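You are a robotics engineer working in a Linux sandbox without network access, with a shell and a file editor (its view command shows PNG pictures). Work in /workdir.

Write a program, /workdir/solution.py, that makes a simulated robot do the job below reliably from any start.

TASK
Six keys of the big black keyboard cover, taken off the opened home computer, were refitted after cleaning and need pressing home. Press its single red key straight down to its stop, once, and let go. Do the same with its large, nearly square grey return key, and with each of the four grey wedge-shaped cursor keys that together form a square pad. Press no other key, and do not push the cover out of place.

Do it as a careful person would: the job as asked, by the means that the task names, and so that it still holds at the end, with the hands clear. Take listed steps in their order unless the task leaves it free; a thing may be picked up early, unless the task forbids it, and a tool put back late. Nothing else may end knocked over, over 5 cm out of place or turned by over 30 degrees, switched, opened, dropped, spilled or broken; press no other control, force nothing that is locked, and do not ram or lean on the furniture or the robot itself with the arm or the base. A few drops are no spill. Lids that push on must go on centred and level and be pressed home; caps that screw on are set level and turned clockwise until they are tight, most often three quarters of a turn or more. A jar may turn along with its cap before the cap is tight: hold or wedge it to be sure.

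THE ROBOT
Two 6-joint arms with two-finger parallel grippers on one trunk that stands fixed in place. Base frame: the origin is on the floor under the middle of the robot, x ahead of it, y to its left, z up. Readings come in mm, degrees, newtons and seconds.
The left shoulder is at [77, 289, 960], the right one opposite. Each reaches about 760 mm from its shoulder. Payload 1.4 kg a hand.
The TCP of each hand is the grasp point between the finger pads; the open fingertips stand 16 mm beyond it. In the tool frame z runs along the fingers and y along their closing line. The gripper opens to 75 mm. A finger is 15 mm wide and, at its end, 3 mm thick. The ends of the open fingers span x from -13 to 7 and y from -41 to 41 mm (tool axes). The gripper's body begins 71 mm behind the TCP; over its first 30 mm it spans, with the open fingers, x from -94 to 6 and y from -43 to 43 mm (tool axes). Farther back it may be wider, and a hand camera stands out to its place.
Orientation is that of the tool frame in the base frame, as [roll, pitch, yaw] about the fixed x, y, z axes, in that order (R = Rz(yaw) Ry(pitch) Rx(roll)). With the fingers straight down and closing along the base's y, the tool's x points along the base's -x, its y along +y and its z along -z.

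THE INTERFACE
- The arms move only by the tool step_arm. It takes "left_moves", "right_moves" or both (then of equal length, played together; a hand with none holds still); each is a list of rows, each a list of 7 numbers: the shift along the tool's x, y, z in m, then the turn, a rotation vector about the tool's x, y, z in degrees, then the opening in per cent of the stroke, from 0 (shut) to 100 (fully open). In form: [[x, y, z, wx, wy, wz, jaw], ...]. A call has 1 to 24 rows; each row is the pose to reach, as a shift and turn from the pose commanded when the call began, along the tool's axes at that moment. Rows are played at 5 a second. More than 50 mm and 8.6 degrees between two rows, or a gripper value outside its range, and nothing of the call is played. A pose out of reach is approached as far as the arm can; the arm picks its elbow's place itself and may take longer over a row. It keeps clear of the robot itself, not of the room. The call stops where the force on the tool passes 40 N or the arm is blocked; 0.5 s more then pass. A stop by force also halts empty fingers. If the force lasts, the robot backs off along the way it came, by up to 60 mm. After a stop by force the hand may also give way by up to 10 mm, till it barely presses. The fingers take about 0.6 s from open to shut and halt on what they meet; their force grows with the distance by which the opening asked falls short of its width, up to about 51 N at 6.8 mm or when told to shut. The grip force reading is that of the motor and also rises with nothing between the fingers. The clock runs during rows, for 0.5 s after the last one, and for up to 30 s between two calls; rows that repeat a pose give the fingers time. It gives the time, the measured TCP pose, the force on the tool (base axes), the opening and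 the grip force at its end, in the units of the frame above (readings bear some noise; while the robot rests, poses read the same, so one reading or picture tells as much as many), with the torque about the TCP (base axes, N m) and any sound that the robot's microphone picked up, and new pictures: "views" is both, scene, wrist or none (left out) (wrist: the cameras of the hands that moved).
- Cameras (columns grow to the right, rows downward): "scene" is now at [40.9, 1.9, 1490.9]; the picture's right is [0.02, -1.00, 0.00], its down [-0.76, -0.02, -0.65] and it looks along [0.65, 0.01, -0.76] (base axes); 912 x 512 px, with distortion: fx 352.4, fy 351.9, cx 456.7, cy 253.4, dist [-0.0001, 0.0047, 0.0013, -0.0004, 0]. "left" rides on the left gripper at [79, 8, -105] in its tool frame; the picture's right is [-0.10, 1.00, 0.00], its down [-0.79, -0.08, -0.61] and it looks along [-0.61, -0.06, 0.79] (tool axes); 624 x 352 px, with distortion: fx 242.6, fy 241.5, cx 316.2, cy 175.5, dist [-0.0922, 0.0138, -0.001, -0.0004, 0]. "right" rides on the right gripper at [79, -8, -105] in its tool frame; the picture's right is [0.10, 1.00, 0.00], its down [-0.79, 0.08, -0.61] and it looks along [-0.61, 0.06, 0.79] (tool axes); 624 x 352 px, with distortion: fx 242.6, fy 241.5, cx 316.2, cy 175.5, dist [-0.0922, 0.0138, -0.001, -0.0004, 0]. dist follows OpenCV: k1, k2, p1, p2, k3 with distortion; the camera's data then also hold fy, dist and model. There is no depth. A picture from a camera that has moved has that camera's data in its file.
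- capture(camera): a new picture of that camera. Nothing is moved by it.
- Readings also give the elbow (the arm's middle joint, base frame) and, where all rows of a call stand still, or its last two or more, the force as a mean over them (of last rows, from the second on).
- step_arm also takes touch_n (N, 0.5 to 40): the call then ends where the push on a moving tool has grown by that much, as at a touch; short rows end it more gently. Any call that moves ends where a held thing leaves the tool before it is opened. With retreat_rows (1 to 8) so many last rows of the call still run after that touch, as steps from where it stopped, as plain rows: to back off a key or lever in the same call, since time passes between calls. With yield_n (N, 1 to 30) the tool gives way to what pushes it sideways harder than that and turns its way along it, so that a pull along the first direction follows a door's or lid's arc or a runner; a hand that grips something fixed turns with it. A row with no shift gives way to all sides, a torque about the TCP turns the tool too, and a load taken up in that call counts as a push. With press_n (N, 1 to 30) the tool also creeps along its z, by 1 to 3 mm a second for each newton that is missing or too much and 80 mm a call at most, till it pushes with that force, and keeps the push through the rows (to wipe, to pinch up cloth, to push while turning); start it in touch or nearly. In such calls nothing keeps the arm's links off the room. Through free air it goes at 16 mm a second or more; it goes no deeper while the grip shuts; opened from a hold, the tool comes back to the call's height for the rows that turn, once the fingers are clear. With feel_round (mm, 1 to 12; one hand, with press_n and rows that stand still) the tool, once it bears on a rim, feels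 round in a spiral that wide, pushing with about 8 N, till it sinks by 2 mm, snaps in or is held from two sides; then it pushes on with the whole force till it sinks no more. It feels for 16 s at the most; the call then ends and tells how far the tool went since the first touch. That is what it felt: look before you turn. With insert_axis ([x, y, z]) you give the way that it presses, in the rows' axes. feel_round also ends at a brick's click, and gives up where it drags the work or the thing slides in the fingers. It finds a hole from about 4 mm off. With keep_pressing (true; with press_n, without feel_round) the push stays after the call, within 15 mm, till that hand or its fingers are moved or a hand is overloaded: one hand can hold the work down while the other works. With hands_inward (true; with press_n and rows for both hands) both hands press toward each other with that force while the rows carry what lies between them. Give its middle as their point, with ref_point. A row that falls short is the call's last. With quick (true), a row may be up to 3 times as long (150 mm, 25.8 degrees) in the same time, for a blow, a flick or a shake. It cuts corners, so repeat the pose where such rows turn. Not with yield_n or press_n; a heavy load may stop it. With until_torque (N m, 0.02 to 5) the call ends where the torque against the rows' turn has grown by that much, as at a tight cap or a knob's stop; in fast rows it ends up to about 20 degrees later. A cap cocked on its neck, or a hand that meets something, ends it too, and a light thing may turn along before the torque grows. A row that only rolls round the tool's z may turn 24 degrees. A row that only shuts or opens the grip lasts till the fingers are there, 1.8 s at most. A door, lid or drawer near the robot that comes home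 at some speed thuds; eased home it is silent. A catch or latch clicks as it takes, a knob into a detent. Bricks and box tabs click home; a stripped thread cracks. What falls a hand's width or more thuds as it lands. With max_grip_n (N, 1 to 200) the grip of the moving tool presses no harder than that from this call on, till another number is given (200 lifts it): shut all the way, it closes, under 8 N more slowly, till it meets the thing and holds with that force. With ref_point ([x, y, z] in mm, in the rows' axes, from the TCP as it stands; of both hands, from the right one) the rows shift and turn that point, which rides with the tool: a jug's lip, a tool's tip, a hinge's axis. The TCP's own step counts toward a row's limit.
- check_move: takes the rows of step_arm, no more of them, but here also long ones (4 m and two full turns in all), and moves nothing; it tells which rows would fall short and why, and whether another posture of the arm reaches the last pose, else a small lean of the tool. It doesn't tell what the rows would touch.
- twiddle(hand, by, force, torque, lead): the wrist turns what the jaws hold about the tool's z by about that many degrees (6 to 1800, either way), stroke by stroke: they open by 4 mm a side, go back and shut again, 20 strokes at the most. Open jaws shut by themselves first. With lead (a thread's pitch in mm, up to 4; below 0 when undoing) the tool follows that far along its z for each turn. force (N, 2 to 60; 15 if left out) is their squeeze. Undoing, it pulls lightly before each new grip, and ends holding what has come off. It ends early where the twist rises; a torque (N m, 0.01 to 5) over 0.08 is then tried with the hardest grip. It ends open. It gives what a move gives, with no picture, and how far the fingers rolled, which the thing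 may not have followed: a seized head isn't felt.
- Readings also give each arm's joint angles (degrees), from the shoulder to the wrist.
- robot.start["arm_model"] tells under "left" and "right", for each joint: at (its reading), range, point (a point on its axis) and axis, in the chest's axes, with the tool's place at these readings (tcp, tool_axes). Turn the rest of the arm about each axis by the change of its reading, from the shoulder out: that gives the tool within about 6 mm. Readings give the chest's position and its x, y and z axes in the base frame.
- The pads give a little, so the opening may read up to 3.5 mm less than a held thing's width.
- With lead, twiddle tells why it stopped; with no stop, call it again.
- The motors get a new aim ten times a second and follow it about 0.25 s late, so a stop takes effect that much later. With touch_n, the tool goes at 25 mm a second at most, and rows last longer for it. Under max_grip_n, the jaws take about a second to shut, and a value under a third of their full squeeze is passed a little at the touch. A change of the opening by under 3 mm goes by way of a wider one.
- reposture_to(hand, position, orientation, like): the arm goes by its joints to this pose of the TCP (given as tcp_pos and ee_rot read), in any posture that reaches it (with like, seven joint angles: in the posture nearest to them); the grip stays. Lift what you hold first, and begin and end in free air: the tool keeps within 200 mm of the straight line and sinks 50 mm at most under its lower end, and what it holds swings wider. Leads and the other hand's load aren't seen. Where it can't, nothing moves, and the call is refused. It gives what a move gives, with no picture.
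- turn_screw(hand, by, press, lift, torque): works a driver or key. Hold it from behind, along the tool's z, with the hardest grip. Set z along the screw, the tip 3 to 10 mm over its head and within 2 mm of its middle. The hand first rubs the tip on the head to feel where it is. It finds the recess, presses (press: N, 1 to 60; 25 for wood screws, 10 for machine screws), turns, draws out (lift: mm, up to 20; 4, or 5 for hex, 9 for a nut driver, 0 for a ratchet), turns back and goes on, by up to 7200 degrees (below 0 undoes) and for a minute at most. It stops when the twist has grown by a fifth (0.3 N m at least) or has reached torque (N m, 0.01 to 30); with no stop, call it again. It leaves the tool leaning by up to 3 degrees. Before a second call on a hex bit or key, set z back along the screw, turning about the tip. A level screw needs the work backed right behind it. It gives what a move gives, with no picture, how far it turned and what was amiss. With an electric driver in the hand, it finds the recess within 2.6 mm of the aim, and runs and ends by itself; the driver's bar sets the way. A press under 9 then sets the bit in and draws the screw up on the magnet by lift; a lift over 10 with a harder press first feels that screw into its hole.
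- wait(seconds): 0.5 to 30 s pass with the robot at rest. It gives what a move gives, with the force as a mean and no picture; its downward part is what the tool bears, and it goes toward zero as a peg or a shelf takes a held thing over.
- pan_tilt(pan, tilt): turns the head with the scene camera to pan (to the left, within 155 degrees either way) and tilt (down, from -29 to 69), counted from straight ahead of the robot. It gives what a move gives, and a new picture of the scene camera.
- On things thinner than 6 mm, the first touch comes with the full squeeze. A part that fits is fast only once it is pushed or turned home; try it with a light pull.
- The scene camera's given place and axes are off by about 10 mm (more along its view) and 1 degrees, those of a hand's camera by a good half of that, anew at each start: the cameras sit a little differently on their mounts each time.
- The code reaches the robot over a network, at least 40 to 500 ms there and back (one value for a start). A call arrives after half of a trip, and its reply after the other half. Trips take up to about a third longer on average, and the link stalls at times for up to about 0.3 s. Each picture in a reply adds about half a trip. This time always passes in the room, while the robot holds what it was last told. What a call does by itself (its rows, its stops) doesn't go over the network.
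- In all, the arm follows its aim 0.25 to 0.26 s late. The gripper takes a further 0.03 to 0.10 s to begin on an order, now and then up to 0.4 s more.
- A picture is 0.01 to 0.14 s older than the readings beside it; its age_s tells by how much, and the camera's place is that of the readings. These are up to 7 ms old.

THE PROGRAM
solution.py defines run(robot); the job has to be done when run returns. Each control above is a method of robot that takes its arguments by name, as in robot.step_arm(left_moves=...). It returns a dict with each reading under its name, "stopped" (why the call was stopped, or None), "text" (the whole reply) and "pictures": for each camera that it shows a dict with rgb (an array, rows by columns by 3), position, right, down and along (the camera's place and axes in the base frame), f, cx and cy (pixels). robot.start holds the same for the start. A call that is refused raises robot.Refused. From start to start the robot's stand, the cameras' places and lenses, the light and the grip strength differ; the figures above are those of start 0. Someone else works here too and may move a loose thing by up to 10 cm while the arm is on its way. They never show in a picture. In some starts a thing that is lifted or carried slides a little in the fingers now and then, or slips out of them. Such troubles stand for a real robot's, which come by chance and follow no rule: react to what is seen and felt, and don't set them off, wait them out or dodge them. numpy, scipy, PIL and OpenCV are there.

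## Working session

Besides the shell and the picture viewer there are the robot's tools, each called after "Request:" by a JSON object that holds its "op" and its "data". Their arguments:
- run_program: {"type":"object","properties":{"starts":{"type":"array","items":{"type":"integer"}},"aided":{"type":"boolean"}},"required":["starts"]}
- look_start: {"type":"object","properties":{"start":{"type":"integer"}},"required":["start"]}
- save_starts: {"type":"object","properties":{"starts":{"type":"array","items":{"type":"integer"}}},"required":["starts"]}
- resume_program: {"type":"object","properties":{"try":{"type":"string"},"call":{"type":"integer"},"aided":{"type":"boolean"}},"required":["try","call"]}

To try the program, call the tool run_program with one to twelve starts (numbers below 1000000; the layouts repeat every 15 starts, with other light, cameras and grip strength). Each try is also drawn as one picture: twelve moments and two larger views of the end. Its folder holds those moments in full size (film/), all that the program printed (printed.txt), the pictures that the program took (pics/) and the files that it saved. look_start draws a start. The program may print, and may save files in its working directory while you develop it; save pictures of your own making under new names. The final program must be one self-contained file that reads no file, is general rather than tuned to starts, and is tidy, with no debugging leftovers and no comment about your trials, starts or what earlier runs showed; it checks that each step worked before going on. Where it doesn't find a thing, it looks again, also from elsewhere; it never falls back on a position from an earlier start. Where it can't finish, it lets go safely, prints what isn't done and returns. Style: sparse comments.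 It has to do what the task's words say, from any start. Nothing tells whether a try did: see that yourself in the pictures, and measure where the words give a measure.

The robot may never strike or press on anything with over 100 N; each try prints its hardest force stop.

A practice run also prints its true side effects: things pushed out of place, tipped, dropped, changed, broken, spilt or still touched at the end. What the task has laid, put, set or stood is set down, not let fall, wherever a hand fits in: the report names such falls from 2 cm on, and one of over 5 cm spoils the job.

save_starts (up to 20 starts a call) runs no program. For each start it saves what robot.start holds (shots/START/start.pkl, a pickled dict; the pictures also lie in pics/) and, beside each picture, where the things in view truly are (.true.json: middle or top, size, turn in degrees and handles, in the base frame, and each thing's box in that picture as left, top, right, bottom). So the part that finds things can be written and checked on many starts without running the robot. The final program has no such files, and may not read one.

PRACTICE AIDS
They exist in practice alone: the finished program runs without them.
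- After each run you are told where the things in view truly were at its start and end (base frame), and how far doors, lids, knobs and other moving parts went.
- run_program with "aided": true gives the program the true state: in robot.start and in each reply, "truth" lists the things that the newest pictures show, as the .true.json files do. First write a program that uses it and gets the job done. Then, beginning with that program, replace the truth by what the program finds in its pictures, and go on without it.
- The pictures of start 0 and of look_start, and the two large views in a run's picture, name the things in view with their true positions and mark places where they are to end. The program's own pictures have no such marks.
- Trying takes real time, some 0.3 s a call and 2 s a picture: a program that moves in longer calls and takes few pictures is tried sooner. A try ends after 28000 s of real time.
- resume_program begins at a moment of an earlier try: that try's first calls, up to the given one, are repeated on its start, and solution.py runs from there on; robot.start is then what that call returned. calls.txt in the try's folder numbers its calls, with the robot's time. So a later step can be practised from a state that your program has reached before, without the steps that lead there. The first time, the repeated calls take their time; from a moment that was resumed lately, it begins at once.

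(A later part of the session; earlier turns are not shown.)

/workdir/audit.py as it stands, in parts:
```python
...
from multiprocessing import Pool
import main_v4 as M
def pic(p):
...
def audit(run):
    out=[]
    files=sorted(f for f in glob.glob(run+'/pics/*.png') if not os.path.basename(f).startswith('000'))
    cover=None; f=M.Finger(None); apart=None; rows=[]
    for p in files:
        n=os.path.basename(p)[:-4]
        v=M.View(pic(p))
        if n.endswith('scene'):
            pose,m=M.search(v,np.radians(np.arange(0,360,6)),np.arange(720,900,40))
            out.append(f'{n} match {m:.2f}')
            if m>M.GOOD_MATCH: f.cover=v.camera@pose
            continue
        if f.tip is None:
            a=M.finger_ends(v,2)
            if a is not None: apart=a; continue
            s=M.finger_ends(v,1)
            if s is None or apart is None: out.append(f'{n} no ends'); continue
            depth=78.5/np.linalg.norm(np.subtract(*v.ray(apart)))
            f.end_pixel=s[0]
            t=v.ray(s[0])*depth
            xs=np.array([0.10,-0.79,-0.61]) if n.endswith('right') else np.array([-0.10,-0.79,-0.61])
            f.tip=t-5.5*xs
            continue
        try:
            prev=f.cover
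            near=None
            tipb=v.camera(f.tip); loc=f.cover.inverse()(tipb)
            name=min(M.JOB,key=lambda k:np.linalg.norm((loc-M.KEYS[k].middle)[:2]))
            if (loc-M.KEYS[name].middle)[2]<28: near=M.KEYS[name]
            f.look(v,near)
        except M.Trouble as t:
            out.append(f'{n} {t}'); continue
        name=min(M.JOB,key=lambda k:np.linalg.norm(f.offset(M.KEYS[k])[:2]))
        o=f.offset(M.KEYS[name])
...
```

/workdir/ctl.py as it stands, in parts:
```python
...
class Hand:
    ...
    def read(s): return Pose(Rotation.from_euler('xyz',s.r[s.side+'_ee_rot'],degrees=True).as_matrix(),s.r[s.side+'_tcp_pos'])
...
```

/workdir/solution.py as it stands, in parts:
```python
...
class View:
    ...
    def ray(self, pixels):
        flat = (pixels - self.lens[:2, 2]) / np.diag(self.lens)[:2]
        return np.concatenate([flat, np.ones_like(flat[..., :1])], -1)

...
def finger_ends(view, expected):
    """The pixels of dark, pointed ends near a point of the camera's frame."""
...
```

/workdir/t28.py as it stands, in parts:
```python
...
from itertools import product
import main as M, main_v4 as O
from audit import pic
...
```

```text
truly, at the start (base frame, mm): computer second stop key middle [619.0, 37.0, 802.0], slid to -0.0 (shut 0.0, open 4.0); computer return key middle [569.0, -2.0, 790.0], slid to -0.0 (shut 0.0, open 4.0); computer cursor up key middle [635.0, -25.0, 793.0], slid to -0.0 (shut 0.0, open 4.0); computer cursor right key middle [635.0, -56.0, 789.0], slid to -0.0 (shut 0.0, open 4.0); computer cursor down key middle [604.0, -56.0, 785.0], slid to -0.0 (shut 0.0, open 4.0); computer cursor left key middle [604.0, -25.0, 789.0], slid to -0.0 (shut 0.0, open 4.0); computer second shift key middle [365.0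, 158.0, 784.0], slid to -0.0 (shut 0.0, open 4.0); computer ctrl key middle [375.0, 175.0, 788.0], slid to -0.0 (shut 0.0, open 4.0); computer tab key middle [388.0, 188.0, 791.0], slid to -0.0 (shut 0.0, open 4.0); computer letter a key middle [393.0, 156.0, 788.0], slid to -0.0 (shut 0.0, open 4.0); computer letter z key middle [387.0, 136.0, 784.0], slid to -0.0 (shut 0.0, open 4.0); computer caps key middle [379.0, 118.0, 780.0], slid to -0.0 (shut 0.0, open 4.0); computer letter q key middle [407.0, 170.0, 791.0], slid to -0.0 (shut 0.0, open 4.0); computer esc key middle [408.0, 195.0, 795.0], slid to -0.0 (shut 0.0, open 4.0); computer letter s key middle [407.0, 143.0, 788.0], slid to -0.0 (shut 0.0, open 4.0); computer letter x key middle [401.0, 123.0, 784.0], slid to -0.0 (shut 0.0, open 4.0)
truly, at the end (base frame, mm): computer second stop key middle [620.0, 37.0, 802.0], slid to -0.0 (shut 0.0, open 4.0); computer return key middle [569.0, -2.0, 790.0], slid to -0.0 (shut 0.0, open 4.0); computer cursor up key middle [636.0, -24.0, 793.0], slid to -0.0 (shut 0.0, open 4.0); computer cursor right key middle [636.0, -55.0, 789.0], slid to -0.0 (shut 0.0, open 4.0); computer cursor down key middle [605.0, -55.0, 785.0], slid to -0.0 (shut 0.0, open 4.0); computer cursor left key middle [605.0, -25.0, 789.0], slid to -0.0 (shut 0.0, open 4.0); video adapter cover middle [343.0, -371.0, 776.0], turned -37.0 degrees; game cartridge middle [362.0, 461.0, 758.0], turned -93.0 degrees; game cartridge middle [457.0, 463.0, 758.0], turned -92.0 degrees; opened home computer middle [453.0, -290.0, 789.0], turned -37.0 degrees; computer function one key middle [430.0, 223.0, 802.0], slid to -0.0 (shut 0.0, open 4.0); computer esc key middle [408.0, 195.0, 795.0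], slid to -0.0 (shut 0.0, open 4.0); computer tab key middle [388.0, 188.0, 791.0], slid to -0.0 (shut 0.0, open 4.0); computer ctrl key middle [375.0, 175.0, 788.0], slid to -0.0 (shut 0.0, open 4.0); computer function two key middle [452.0, 202.0, 802.0], slid to -0.0 (shut 0.0, open 4.0); program cartridge middle [552.0, 456.0, 758.0], turned -88.0 degrees
truly, parts that move: computer second stop key slides from 0 (shut) to 4 (open) mm: -0 at the start, -0 to 3.5 on the way, -0 at the end; computer return key slides from 0 (shut) to 4 (open) mm: -0 at the start, -0 to 3.5 on the way, -0 at the end; computer cursor up key slides from 0 (shut) to 4 (open) mm: -0 at the start, -0 to 3.5 on the way, -0 at the end; computer cursor right key slides from 0 (shut) to 4 (open) mm: -0 at the start, -0 to 3.5 on the way, -0 at the end; computer cursor down key slides from 0 (shut) to 4 (open) mm: -0 at the start, -0 to 3.5 on the way, -0 at the end; computer cursor left key slides from 0 (shut) to 4 (open) mm: -0 at the start, -0 to 3.5 on the way, -0 at the end; computer second shift key slides from 0 (shut) to 4 (open) mm: -0 at the start, -0 to -0 on the way, -0 at the end; computer ctrl key slides from 0 (shut) to 4 (open) mm: -0 at the start, -0 to -0 on the way, -0 at the end
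All six keys were pressed to their stops and let go.

start 2007: the program ran to its end; ended at 159 s after 46 calls; force stops 0; side effects: none; picture: runs/017_start2007/film.png
truly, at the start (base frame, mm): computer second stop key middle [669.0, -13.0, 802.0], slid to -0.0 (shut 0.0, open 4.0); computer return key middle [619.0, -52.0, 790.0], slid to -0.0 (shut 0.0, open 4.0); computer cursor up key middle [685.0, -75.0, 793.0], slid to -0.0 (shut 0.0, open 4.0); computer cursor right key middle [685.0, -106.0, 789.0], slid to -0.0 (shut 0.0, open 4.0); computer cursor down key middle [654.0, -106.0, 785.0], slid to -0.0 (shut 0.0, open 4.0); computer cursor left key middle [654.0, -75.0, 789.0], slid to -0.0 (shut 0.0, open 4.0); computer second shift key middle [415.0, 108.0, 784.0], slid to -0.0 (shut 0.0, open 4.0); computer ctrl key middle [425.0, 125.0, 788.0], slid to -0.0 (shut 0.0, open 4.0); computer tab key middle [438.0, 138.0, 791.0], slid to -0.0 (shut 0.0, open 4.0); computer letter a key middle [443.0, 106.0, 788.0], slid to -0.0 (shut 0.0, open 4.0); computer esc key middle [458.0, 145.0, 795.0], slid to -0.0 (shut 0.0, open 4.0); computer letter z key middle [437.0, 86.0, 784.0], slid to -0.0 (shut 0.0, open 4.0); computer letter q key middle [457.0, 120.0, 791.0], slid to -0.0 (shut 0.0, open 4.0); computer caps key middle [429.0, 68.0, 780.0], slid to -0.0 (shut 0.0, open 4.0); computer letter s key middle [457.0, 93.0, 788.0], slid to -0.0 (shut 0.0, open 4.0); computer letter x key middle [451.0, 73.0, 784.0], slid to -0.0 (shut 0.0, open 4.0)
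truly, at the end (base frame, mm): computer second stop key middle [670.0, -13.0, 802.0], slid to -0.0 (shut 0.0, open 4.0); computer return key middle [619.0, -52.0, 790.0], slid to -0.0 (shut 0.0, open 4.0); computer cursor up key middle [686.0, -74.0, 793.0], slid to -0.0 (shut 0.0, open 4.0); computer cursor right key middle [686.0, -105.0, 789.0], slid to -0.0 (shut 0.0, open 4.0); computer cursor down key middle [655.0, -105.0, 785.0], slid to -0.0 (shut 0.0, open 4.0); computer cursor left key middle [655.0, -75.0, 789.0], slid to -0.0 (shut 0.0, open 4.0); video adapter cover middle [393.0, -421.0, 776.0], turned -37.0 degrees; game cartridge middle [412.0, 411.0, 758.0], turned -93.0 degrees; game cartridge middle [507.0, 413.0, 758.0], turned -92.0 degrees; opened home computer middle [503.0, -340.0, 789.0], turned -37.0 degrees; computer function one key middle [480.0, 173.0, 802.0], slid to -0.0 (shut 0.0, open 4.0); computer tab key middle [438.0, 138.0, 791.0], slid to -0.0 (shut 0.0, open 4.0); computer esc key middle [458.0, 145.0, 795.0], slid to -0.0 (shut 0.0, open 4.0); computer ctrl key middle [425.0, 125.0, 788.0], slid to -0.0 (shut 0.0, open 4.0); program cartridge middle [602.0, 406.0, 758.0], turned -88.0 degrees; computer function two key middle [502.0, 152.0, 802.0], slid to -0.0 (shut 0.0, open 4.0)
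truly, parts that move: computer second stop key slides from 0 (shut) to 4 (open) mm: -0 at the start, -0 to 3.5 on the way, -0 at the end; computer return key slides from 0 (shut) to 4 (open) mm: -0 at the start, -0 to 3.5 on the way, -0 at the end; computer cursor up key slides from 0 (shut) to 4 (open) mm: -0 at the start, -0 to 3.5 on the way, -0 at the end; computer cursor right key slides from 0 (shut) to 4 (open) mm: -0 at the start, -0 to 3.5 on the way, -0 at the end; computer cursor down key slides from 0 (shut) to 4 (open) mm: -0 at the start, -0 to 3.5 on the way, -0 at the end; computer cursor left key slides from 0 (shut) to 4 (open) mm: -0 at the start, -0 to 3.5 on the way, -0 at the end; computer second shift key slides from 0 (shut) to 4 (open) mm: -0 at the start, -0 to -0 on the way, -0 at the end; computer ctrl key slides from 0 (shut) to 4 (open) mm: -0 at the start, -0 to -0 on the way, -0 at the end
All six keys were pressed to their stops and let go.

start 2008: the program ran to its end; ended at 174 s after 52 calls; force stops 0; side effects: none; picture: runs/017_start2008/film.png
truly, at the start (base frame, mm): computer second stop key middle [619.0, 87.0, 802.0], slid to -0.0 (shut 0.0, open 4.0); computer return key middle [569.0, 48.0, 790.0], slid to -0.0 (shut 0.0, open 4.0); computer cursor up key middle [635.0, 25.0, 793.0], slid to -0.0 (shut 0.0, open 4.0); computer cursor right key middle [635.0, -6.0, 789.0], slid to -0.0 (shut 0.0, open 4.0); computer cursor down key middle [605.0, -6.0, 785.0], slid to -0.0 (shut 0.0, open 4.0); computer cursor left key middle [604.0, 25.0, 789.0], slid to -0.0 (shut 0.0, open 4.0); computer second shift key middle [365.0, 208.0, 784.0], slid to -0.0 (shut 0.0, open 4.0); computer ctrl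 key middle [375.0, 225.0, 788.0], slid to -0.0 (shut 0.0, open 4.0); computer caps key middle [379.0, 168.0, 780.0], slid to -0.0 (shut 0.0, open 4.0); computer letter z key middle [387.0, 186.0, 784.0], slid to -0.0 (shut 0.0, open 4.0); computer letter a key middle [394.0, 206.0, 788.0], slid to -0.0 (shut 0.0, open 4.0); computer tab key middle [388.0, 238.0, 791.0], slid to -0.0 (shut 0.0, open 4.0); computer letter x key middle [401.0, 173.0, 784.0], slid to -0.0 (shut 0.0, open 4.0); computer letter s key middle [407.0, 193.0, 788.0], slid to -0.0 (shut 0.0, open 4.0); computer letter q key middle [407.0, 220.0, 791.0], slid to -0.0 (shut 0.0, open 4.0); computer code key middle [396.0, 151.0, 780.0], slid to -0.0 (shut 0.0, open 4.0)
truly, at the end (base frame, mm): computer second stop key middle [620.0, 87.0, 802.0], slid to -0.0 (shut 0.0, open 4.0); computer return key middle [569.0, 48.0, 790.0], slid to -0.0 (shut 0.0, open 4.0); computer cursor up key middle [636.0, 26.0, 793.0], slid to -0.0 (shut 0.0, open 4.0); computer cursor right key middle [636.0, -5.0, 789.0], slid to -0.0 (shut 0.0, open 4.0); computer cursor down key middle [605.0, -5.0, 785.0], slid to -0.0 (shut 0.0, open 4.0); computer cursor left key middle [605.0, 25.0, 789.0], slid to -0.0 (shut 0.0, open 4.0); game cartridge middle [362.0, 511.0, 758.0], turned -93.0 degrees; video adapter cover middle [343.0, -321.0, 776.0], turned -37.0 degrees; computer function one key middle [430.0, 273.0, 802.0], slid to -0.0 (shut 0.0, open 4.0); computer tab key middle [388.0, 238.0, 791.0], slid to -0.0 (shut 0.0, open 4.0); computer esc key middle [408.0, 245.0, 795.0], slid to -0.0 (shut 0.0, open 4.0); game cartridge middle [457.0, 513.0, 758.0], turned -92.0 degrees; computer ctrl key middle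 [375.0, 225.0, 788.0], slid to -0.0 (shut 0.0, open 4.0); computer function two key middle [452.0, 252.0, 802.0], slid to -0.0 (shut 0.0, open 4.0); computer second shift key middle [365.0, 208.0, 784.0], slid to -0.0 (shut 0.0, open 4.0); computer letter q key middle [407.0, 220.0, 791.0], slid to -0.0 (shut 0.0, open 4.0)
truly, parts that move: computer second stop key slides from 0 (shut) to 4 (open) mm: -0 at the start, -0 to 3.5 on the way, -0 at the end; computer return key slides from 0 (shut) to 4 (open) mm: -0 at the start, -0 to 3.5 on the way, -0 at the end; computer cursor up key slides from 0 (shut) to 4 (open) mm: -0 at the start, -0 to 3.5 on the way, -0 at the end; computer cursor right key slides from 0 (shut) to 4 (open) mm: -0 at the start, -0 to 3.5 on the way, -0 at the end; computer cursor down key slides from 0 (shut) to 4 (open) mm: -0 at the start, -0 to 3.5 on the way, -0 at the end; computer cursor left key slides from 0 (shut) to 4 (open) mm: -0 at the start, -0 to 3.5 on the way, -0 at the end; computer second shift key slides from 0 (shut) to 4 (open) mm: -0 at the start, -0 to -0 on the way, -0 at the end; computer ctrl key slides from 0 (shut) to 4 (open) mm: -0 at the start, -0 to -0 on the way, -0 at the end
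All six keys were pressed to their stops and let go.

start 2009: the program ran to its end; ended at 194 s after 54 calls; force stops 0; side effects: none; picture: runs/017_start2009/film.png
truly, at the start (base frame, mm): computer second stop key middle [619.0, 37.0, 802.0], slid to -0.0 (shut 0.0, open 4.0); computer return key middle [569.0, -2.0, 790.0], slid to -0.0 (shut 0.0, open 4.0); computer cursor up key middle [635.0, -25.0, 793.0], slid to -0.0 (shut 0.0, open 4.0); computer cursor right key middle [635.0, -56.0, 789.0], slid to -0.0 (shut 0.0, open 4.0); computer cursor down key middle [604.0, -56.0, 785.0], slid to -0.0 (shut 0.0, open 4.0); computer cursor left key middle [604.0, -25.0, 789.0], slid to -0.0 (shut 0.0, open 4.0); computer second shift key middle [365.0, 158.0, 784.0], slid to -0.0 (shut 0.0, open 4.0); computer caps key middle [379.0, 118.0, 780.0], slid to -0.0 (shut 0.0, open 4.0); computer letter z key middle [387.0, 136.0, 784.0], slid to -0.0 (shut 0.0, open 4.0); computer ctrl key middle [375.0, 175.0, 788.0], slid to -0.0 (shut 0.0, open 4.0); computer letter a key middle [393.0, 156.0, 788.0], slid to -0.0 (shut 0.0, open 4.0); computer letter x key middle [401.0, 123.0, 784.0], slid to -0.0 (shut 0.0, open 4.0); computer code key middle [396.0, 101.0, 780.0], slid to -0.0 (shut 0.0, open 4.0); computer letter s key middle [407.0, 143.0, 788.0], slid to -0.0 (shut 0.0, open 4.0); computer tab key middle [388.0, 188.0, 791.0], slid to -0.0 (shut 0.0, open 4.0); computer letter q key middle [407.0, 170.0, 791.0], slid to -0.0 (shut 0.0, open 4.0)
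truly, at the end (base frame, mm): computer second stop key middle [620.0, 37.0, 802.0], slid to -0.0 (shut 0.0, open 4.0); computer return key middle [569.0, -2.0, 790.0], slid to -0.0 (shut 0.0, open 4.0); computer cursor up key middle [635.0, -24.0, 793.0], slid to -0.0 (shut 0.0, open 4.0); computer cursor right key middle [636.0, -55.0, 789.0], slid to -0.0 (shut 0.0, open 4.0); computer cursor down key middle [605.0, -55.0, 785.0], slid to -0.0 (shut 0.0, open 4.0); computer cursor left key middle [605.0, -25.0, 789.0], slid to -0.0 (shut 0.0, open 4.0); video adapter cover middle [343.0, -371.0, 776.0], turned -37.0 degrees; game cartridge middle [362.0, 461.0, 758.0], turned -93.0 degrees; game cartridge middle [457.0, 463.0, 758.0], turned -92.0 degrees; opened home computer middle [453.0, -290.0, 789.0], turned -37.0 degrees; computer function one key middle [430.0, 223.0, 802.0], slid to -0.0 (shut 0.0, open 4.0); computer esc key middle [408.0, 195.0, 795.0], slid to -0.0 (shut 0.0, open 4.0); computer tab key middle [388.0, 188.0, 791.0], slid to -0.0 (shut 0.0, open 4.0); computer ctrl key middle [375.0, 175.0, 788.0], slid to -0.0 (shut 0.0, open 4.0); computer function two key middle [452.0, 202.0, 802.0], slid to -0.0 (shut 0.0, open 4.0); computer letter q key middle [407.0, 170.0, 791.0], slid to -0.0 (shut 0.0, open 4.0)
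truly, parts that move: computer second stop key slides from 0 (shut) to 4 (open) mm: -0 at the start, -0 to 3.5 on the way, -0 at the end; computer return key slides from 0 (shut) to 4 (open) mm: -0 at the start, -0 to 3.5 on the way, -0 at the end; computer cursor up key slides from 0 (shut) to 4 (open) mm: -0 at the start, -0 to 3.5 on the way, -0 at the end; computer cursor right key slides from 0 (shut) to 4 (open) mm: -0 at the start, -0 to 3.5 on the way, -0 at the end; computer cursor down key slides from 0 (shut) to 4 (open) mm: -0 at the start, -0 to 3.5 on the way, -0 at the end; computer cursor left key slides from 0 (shut) to 4 (open) mm: -0 at the start, -0 to 3.5 on the way, -0 at the end; computer second shift key slides from 0 (shut) to 4 (open) mm: -0 at the start, -0 to -0 on the way, -0 at the end; computer caps key slides from 0 (shut) to 4 (open) mm: -0 at the start, -0 to -0 on the way, -0 at the end
All six keys were pressed to their stops and let go.

start 2010: the program ran to its end; ended at 158 s after 49 calls; force stops 0; side effects: none; picture: runs/017_start2010/film.png
truly, at the start (base frame, mm): computer second stop key middle [669.0, -13.0, 802.0], slid to -0.0 (shut 0.0, open 4.0); computer return key middle [619.0, -52.0, 790.0], slid to -0.0 (shut 0.0, open 4.0); computer cursor up key middle [685.0, -75.0, 793.0], slid to -0.0 (shut 0.0, open 4.0); computer cursor right key middle [685.0, -106.0, 789.0], slid to -0.0 (shut 0.0, open 4.0); computer cursor down key middle [654.0, -106.0, 785.0], slid to -0.0 (shut 0.0, open 4.0); computer cursor left key middle [654.0, -75.0, 789.0], slid to -0.0 (shut 0.0, open 4.0); game cartridge middle [412.0, 411.0, 758.0], turned -93.0 degrees; computer code key middle [446.0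, 51.0, 780.0], slid to -0.0 (shut 0.0, open 4.0); computer space key middle [509.0, -10.0, 780.0], slid to -0.0 (shut 0.0, open 4.0); computer caps key middle [429.0, 68.0, 780.0], slid to -0.0 (shut 0.0, open 4.0); game cartridge middle [507.0, 413.0, 758.0], turned -92.0 degrees; computer letter b key middle [492.0, 33.0, 784.0], slid to -0.0 (shut 0.0, open 4.0); computer letter v key middle [478.0, 46.0, 784.0], slid to -0.0 (shut 0.0, open 4.0); video adapter cover middle [393.0, -421.0, 776.0], turned -37.0 degrees; computer letter n key middle [505.0, 20.0, 784.0], slid to -0.0 (shut 0.0, open 4.0); computer letter c key middle [464.0, 60.0, 784.0], slid to -0.0 (shut 0.0, open 4.0)
truly, at the end (base frame, mm): computer second stop key middle [670.0, -13.0, 802.0], slid to -0.0 (shut 0.0, open 4.0); computer return key middle [619.0, -52.0, 790.0], slid to -0.0 (shut 0.0, open 4.0); computer cursor up key middle [686.0, -74.0, 793.0], slid to -0.0 (shut 0.0, open 4.0); computer cursor right key middle [686.0, -105.0, 789.0], slid to -0.0 (shut 0.0, open 4.0); computer cursor down key middle [655.0, -105.0, 785.0], slid to -0.0 (shut 0.0, open 4.0); computer cursor left key middle [655.0, -75.0, 789.0], slid to -0.0 (shut 0.0, open 4.0); video adapter cover middle [393.0, -421.0, 776.0], turned -37.0 degrees; game cartridge middle [412.0, 411.0, 758.0], turned -93.0 degrees; game cartridge middle [507.0, 413.0, 758.0], turned -92.0 degrees; opened home computer middle [503.0, -340.0, 789.0], turned -37.0 degrees; computer function one key middle [480.0, 173.0, 802.0], slid to -0.0 (shut 0.0, open 4.0); computer tab key middle [438.0, 138.0, 791.0], slid to -0.0 (shut 0.0, open 4.0); computer esc key middle [458.0, 145.0, 795.0], slid to -0.0 (shut 0.0, open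 4.0); program cartridge middle [602.0, 406.0, 758.0], turned -88.0 degrees; computer ctrl key middle [425.0, 125.0, 788.0], slid to -0.0 (shut 0.0, open 4.0); computer function two key middle [502.0, 152.0, 802.0], slid to -0.0 (shut 0.0, open 4.0)
truly, parts that move: computer second stop key slides from 0 (shut) to 4 (open) mm: -0 at the start, -0 to 3.5 on the way, -0 at the end; computer return key slides from 0 (shut) to 4 (open) mm: -0 at the start, -0 to 3.5 on the way, -0 at the end; computer cursor up key slides from 0 (shut) to 4 (open) mm: -0 at the start, -0 to 3.5 on the way, -0 at the end; computer cursor right key slides from 0 (shut) to 4 (open) mm: -0 at the start, -0 to 3.5 on the way, -0 at the end; computer cursor down key slides from 0 (shut) to 4 (open) mm: -0 at the start, -0 to 3.5 on the way, -0 at the end; computer cursor left key slides from 0 (shut) to 4 (open) mm: -0 at the start, -0 to 3.5 on the way, -0 at the end; computer code key slides from 0 (shut) to 4 (open) mm: -0 at the start, -0 to -0 on the way, -0 at the end; computer space key slides from 0 (shut) to 4 (open) mm: -0 at the start, -0 to -0 on the way, -0 at the end
All six keys were pressed to their stops and let go.

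start 2011: the program ran to its end; ended at 166 s after 51 calls; force stops 0; side effects: none; picture: runs/017_start2011/film.png
truly, at the start (base frame, mm): computer second stop key middle [619.0, 87.0, 802.0], slid to -0.0 (shut 0.0, open 4.0); computer return key middle [569.0, 48.0, 790.0], slid to -0.0 (shut 0.0, open 4.0); computer cursor up key middle [635.0, 25.0, 793.0], slid to -0.0 (shut 0.0, open 4.0); computer cursor right key middle [635.0, -5.0, 789.0], slid to -0.0 (shut 0.0, open 4.0); computer cursor down key middle [605.0, -6.0, 785.0], slid to -0.0 (shut 0.0, open 4.0); computer cursor left key middle [604.0, 25.0, 789.0], slid to -0.0 (shut 0.0, open 4.0); computer second shift key middle [365.0, 208.0, 784.0], slid to -0.0 (shut 0.0, open 4.0); computer caps key middle [379.0, 168.0, 780.0], slid to -0.0 (shut 0.0, open 4.0); computer ctrl key middle [375.0, 225.0, 788.0], slid to -0.0 (shut 0.0, open 4.0); computer letter z key middle [387.0, 187.0, 784.0], slid to -0.0 (shut 0.0, open 4.0); computer letter a key middle [393.0, 207.0, 788.0], slid to -0.0 (shut 0.0, open 4.0); computer letter x key middle [401.0, 173.0, 784.0], slid to -0.0 (shut 0.0, open 4.0); computer tab key middle [388.0, 238.0, 791.0], slid to -0.0 (shut 0.0, open 4.0); computer code key middle [396.0, 152.0, 780.0], slid to -0.0 (shut 0.0, open 4.0); computer letter s key middle [407.0, 193.0, 788.0], slid to -0.0 (shut 0.0, open 4.0); computer letter q key middle [407.0, 220.0, 791.0], slid to -0.0 (shut 0.0, open 4.0)
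truly, at the end (base frame, mm): computer second stop key middle [620.0, 87.0, 802.0], slid to -0.0 (shut 0.0, open 4.0); computer return key middle [569.0, 48.0, 790.0], slid to -0.0 (shut 0.0, open 4.0); computer cursor up key middle [635.0, 26.0, 793.0], slid to -0.0 (shut 0.0, open 4.0); computer cursor right key middle [636.0, -5.0, 789.0], slid to -0.0 (shut 0.0, open 4.0); computer cursor down key middle [605.0, -5.0, 785.0], slid to -0.0 (shut 0.0, open 4.0); computer cursor left key middle [605.0, 26.0, 789.0], slid to -0.0 (shut 0.0, open 4.0); video adapter cover middle [343.0, -321.0, 776.0], turned -37.0 degrees; game cartridge middle [362.0, 512.0, 758.0], turned -93.0 degrees; computer function one key middle [430.0, 273.0, 802.0], slid to -0.0 (shut 0.0, open 4.0); game cartridge middle [457.0, 514.0, 758.0], turned -92.0 degrees; computer tab key middle [388.0, 238.0, 791.0], slid to -0.0 (shut 0.0, open 4.0); computer esc key middle [408.0, 245.0, 795.0], slid to -0.0 (shut 0.0, open 4.0); computer ctrl key middle [375.0, 225.0, 788.0], slid to -0.0 (shut 0.0, open 4.0); computer function two key middle [452.0, 252.0, 802.0], slid to -0.0 (shut 0.0, open 4.0); computer second shift key middle [365.0, 208.0, 784.0], slid to -0.0 (shut 0.0, open 4.0); computer letter q key middle [407.0, 220.0, 791.0], slid to -0.0 (shut 0.0, open 4.0)
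truly, parts that move: computer second stop key slides from 0 (shut) to 4 (open) mm: -0 at the start, -0 to 3.5 on the way, -0 at the end; computer return key slides from 0 (shut) to 4 (open) mm: -0 at the start, -0 to 3.5 on the way, -0 at the end; computer cursor up key slides from 0 (shut) to 4 (open) mm: -0 at the start, -0 to 3.5 on the way, -0 at the end; computer cursor right key slides from 0 (shut) to 4 (open) mm: -0 at the start, -0 to 3.5 on the way, -0 at the end; computer cursor down key slides from 0 (shut) to 4 (open) mm: -0 at the start, -0 to 3.5 on the way, -0 at the end; computer cursor left key slides from 0 (shut) to 4 (open) mm: -0 at the start, -0 to 3.5 on the way, -0 at the end; computer second shift key slides from 0 (shut) to 4 (open) mm: -0 at the start, -0 to -0 on the way, -0 at the end; computer caps key slides from 0 (shut) to 4 (open) mm: -0 at the start, -0 to -0 on the way, -0 at the end
All six keys were pressed to their stops and let go.
```

```bash
cd /workdir && python3 - <<'EOF'
s=open('audit.py').read().replace('import main_v4 as M','import main as M')
a=s.index('        if f.tip is None:'); b=s.index('        try:\n            prev=f.cover')
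s=s[:a]+'''        if f.tip is None:
            if apart is None: apart=v; continue
            R=np.array([[0.10,1,0],[-0.79,0.08,-0.61],[-0.61,0.06,0.79]])
            E=np.array([R@(np.array([5.5,y,16])-[79,-8,-105]) for y in (-39.25,39.25,0)])
            for seen,w,e in zip(S,(apart,apart,v),E): seen+=M.finger_ends(w,e)
            apart=None
            for px in M.product(*S):
                o,t,m=v.ray(np.array(px))*E[:,2:]
                if np.linalg.norm((o+t)/2-m)<1:
                    f.end_pixel=px[2]; f.tip=m*78.5/np.linalg.norm(o-t)-5.5*R[:,0]; break
            continue
'''+s[b:]
s=s.replace('apart=None; rows=[]','apart=None; rows=[]; S=[],[],[]')
open('audit2.py','w').write(s)
EOF
OMP_NUM_THREADS=1 timeout 575 python3 audit2.py -v runs/017_start* > audit_017.txt; grep -c "touches 1" audit_017.txt; grep touches audit_017.txt | grep -v "touches 1"; grep -c '^runs' audit_017.txt; grep touches audit_017.txt | awk '{for(i=1;i<=NF;i++){if($i=="maxaside"&&$(i+1)>a)a=$(i+1); if($i=="rebound"&&$(i+1)>r)r=$(i+1)}}END{print "max aside",a,"max rebound",r}'; python3 t29.py audit_017.txt; cmp solution.py runs/017_start2011/solution.py && echo same
```

```text
72
12
max aside 5.2 max rebound 0.2
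runs/017_start112 cursor right goal 11 from [ 0.1 -2.  15.8] to [ 0.7  0.1 -2.3] depth 2.75
runs/017_start2003 cursor right goal 11 from [-0.4 -3.2 11.4] to [ 0.6 -0.8  5.3] depth 0.0
runs/017_start2004 red goal 14 from [-0.  -1.1 21.3] to [-0.2 -3.   4.3] depth 1.5
runs/017_start2004 red goal 11 from [-0.2 -3.   4.3] to [ 0.2  0.9 -1.1] depth 3.25
runs/017_start2005 cursor up goal 11 from [-0.1 -2.  10.6] to [ 1.2  1.8 -1.8] depth 3.5
runs/017_start2006 return goal 11 from [ 0.5 -2.  11.3] to [ 0.6 -0.8 -2.1] depth 3.5
runs/017_start2006 cursor left goal 11 from [ 0.3  2.8 16.6] to [-0.9 -2.5  5.6] depth -0.5
runs/017_start2009 cursor up goal 11 from [ 1.1  1.7 14.6] to [-0.7  1.1 -2.8] depth 3.5
runs/017_start2009 cursor down goal 11 from [-0.6 -2.   9.1] to [-0.3 -1.9  5.7] depth -0.25
runs/017_start2011 return goal 24 from [ 1.2  2.1 -2.6] to [ 1.2  2.1 -2.6] depth 3.25
24 74 mean [-0.1 -0.5 -1.5] sd [0.9 1.9 4.8] min [ -2.6  -6.9 -26.6] max [1.7 4.1 5.9]
14 73 mean [ 0.4 -0.2  0. ] sd [0.9 2.1 3.2] min [-2.1 -4.9 -9.7] max [ 2.2  5.2 11.2]
11 35 mean [ 0.3  0.2 -2.8] sd [0.7 1.3 4.6] min [ -1.4  -2.5 -13.8] max [1.5 2.8 1.7]
first 76 mean [-1.  -5.8 40.6] sd [3.1 3.6 5.8] min [ -9.3 -19.5  -2.6] max [ 5.2  2.1 47.4]
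land 73 mean [ 0.8  1.2 -1.3] sd [0.8 1.8 3.5] min [-0.7 -1.6 -2.8] max [ 2.5 10.9 23.8]
retries 3
same
```

View /workdir/runs/017_start2011/film.png

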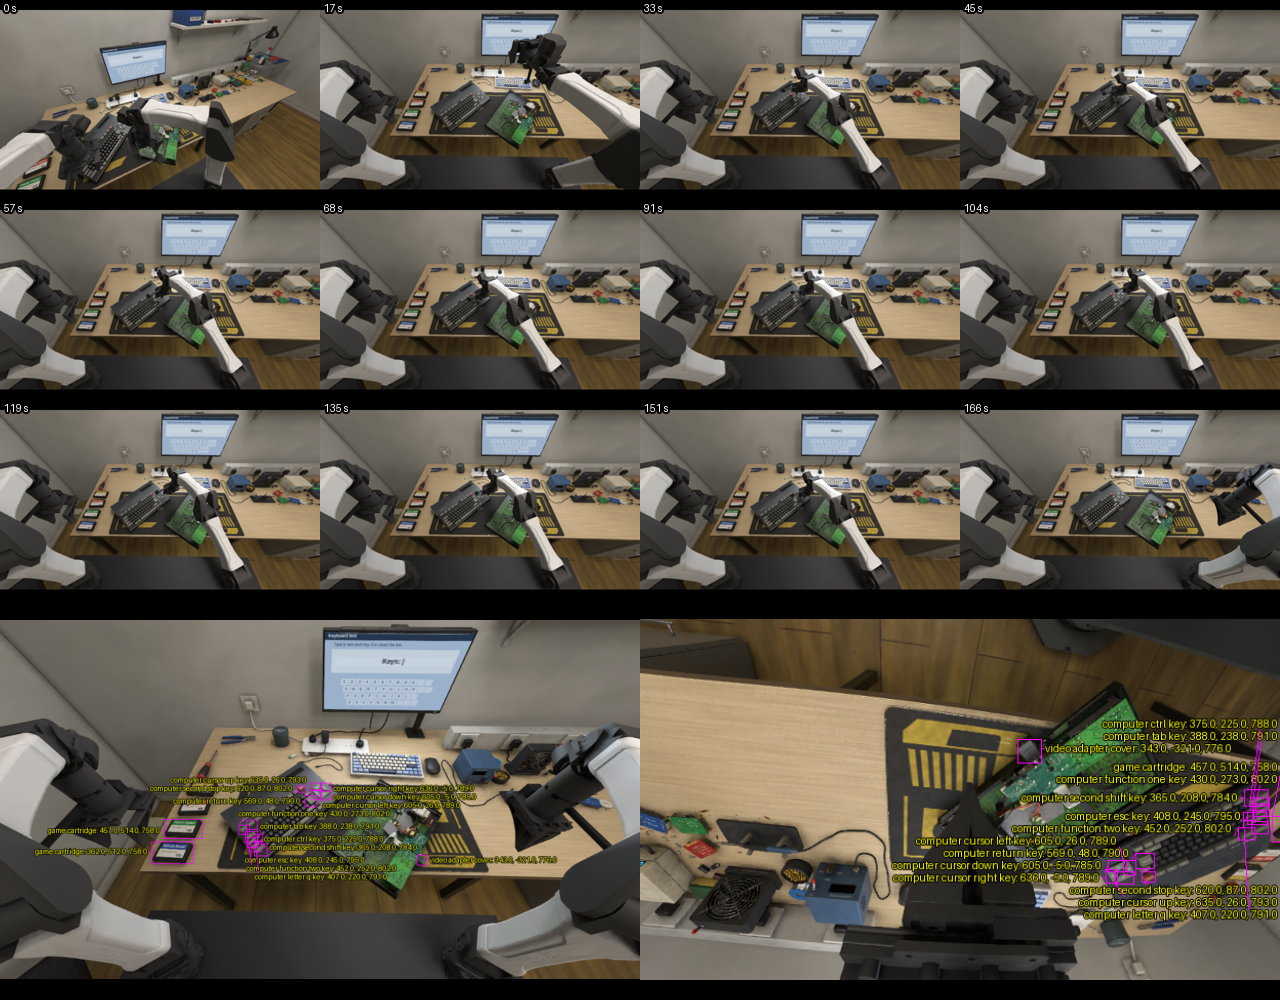

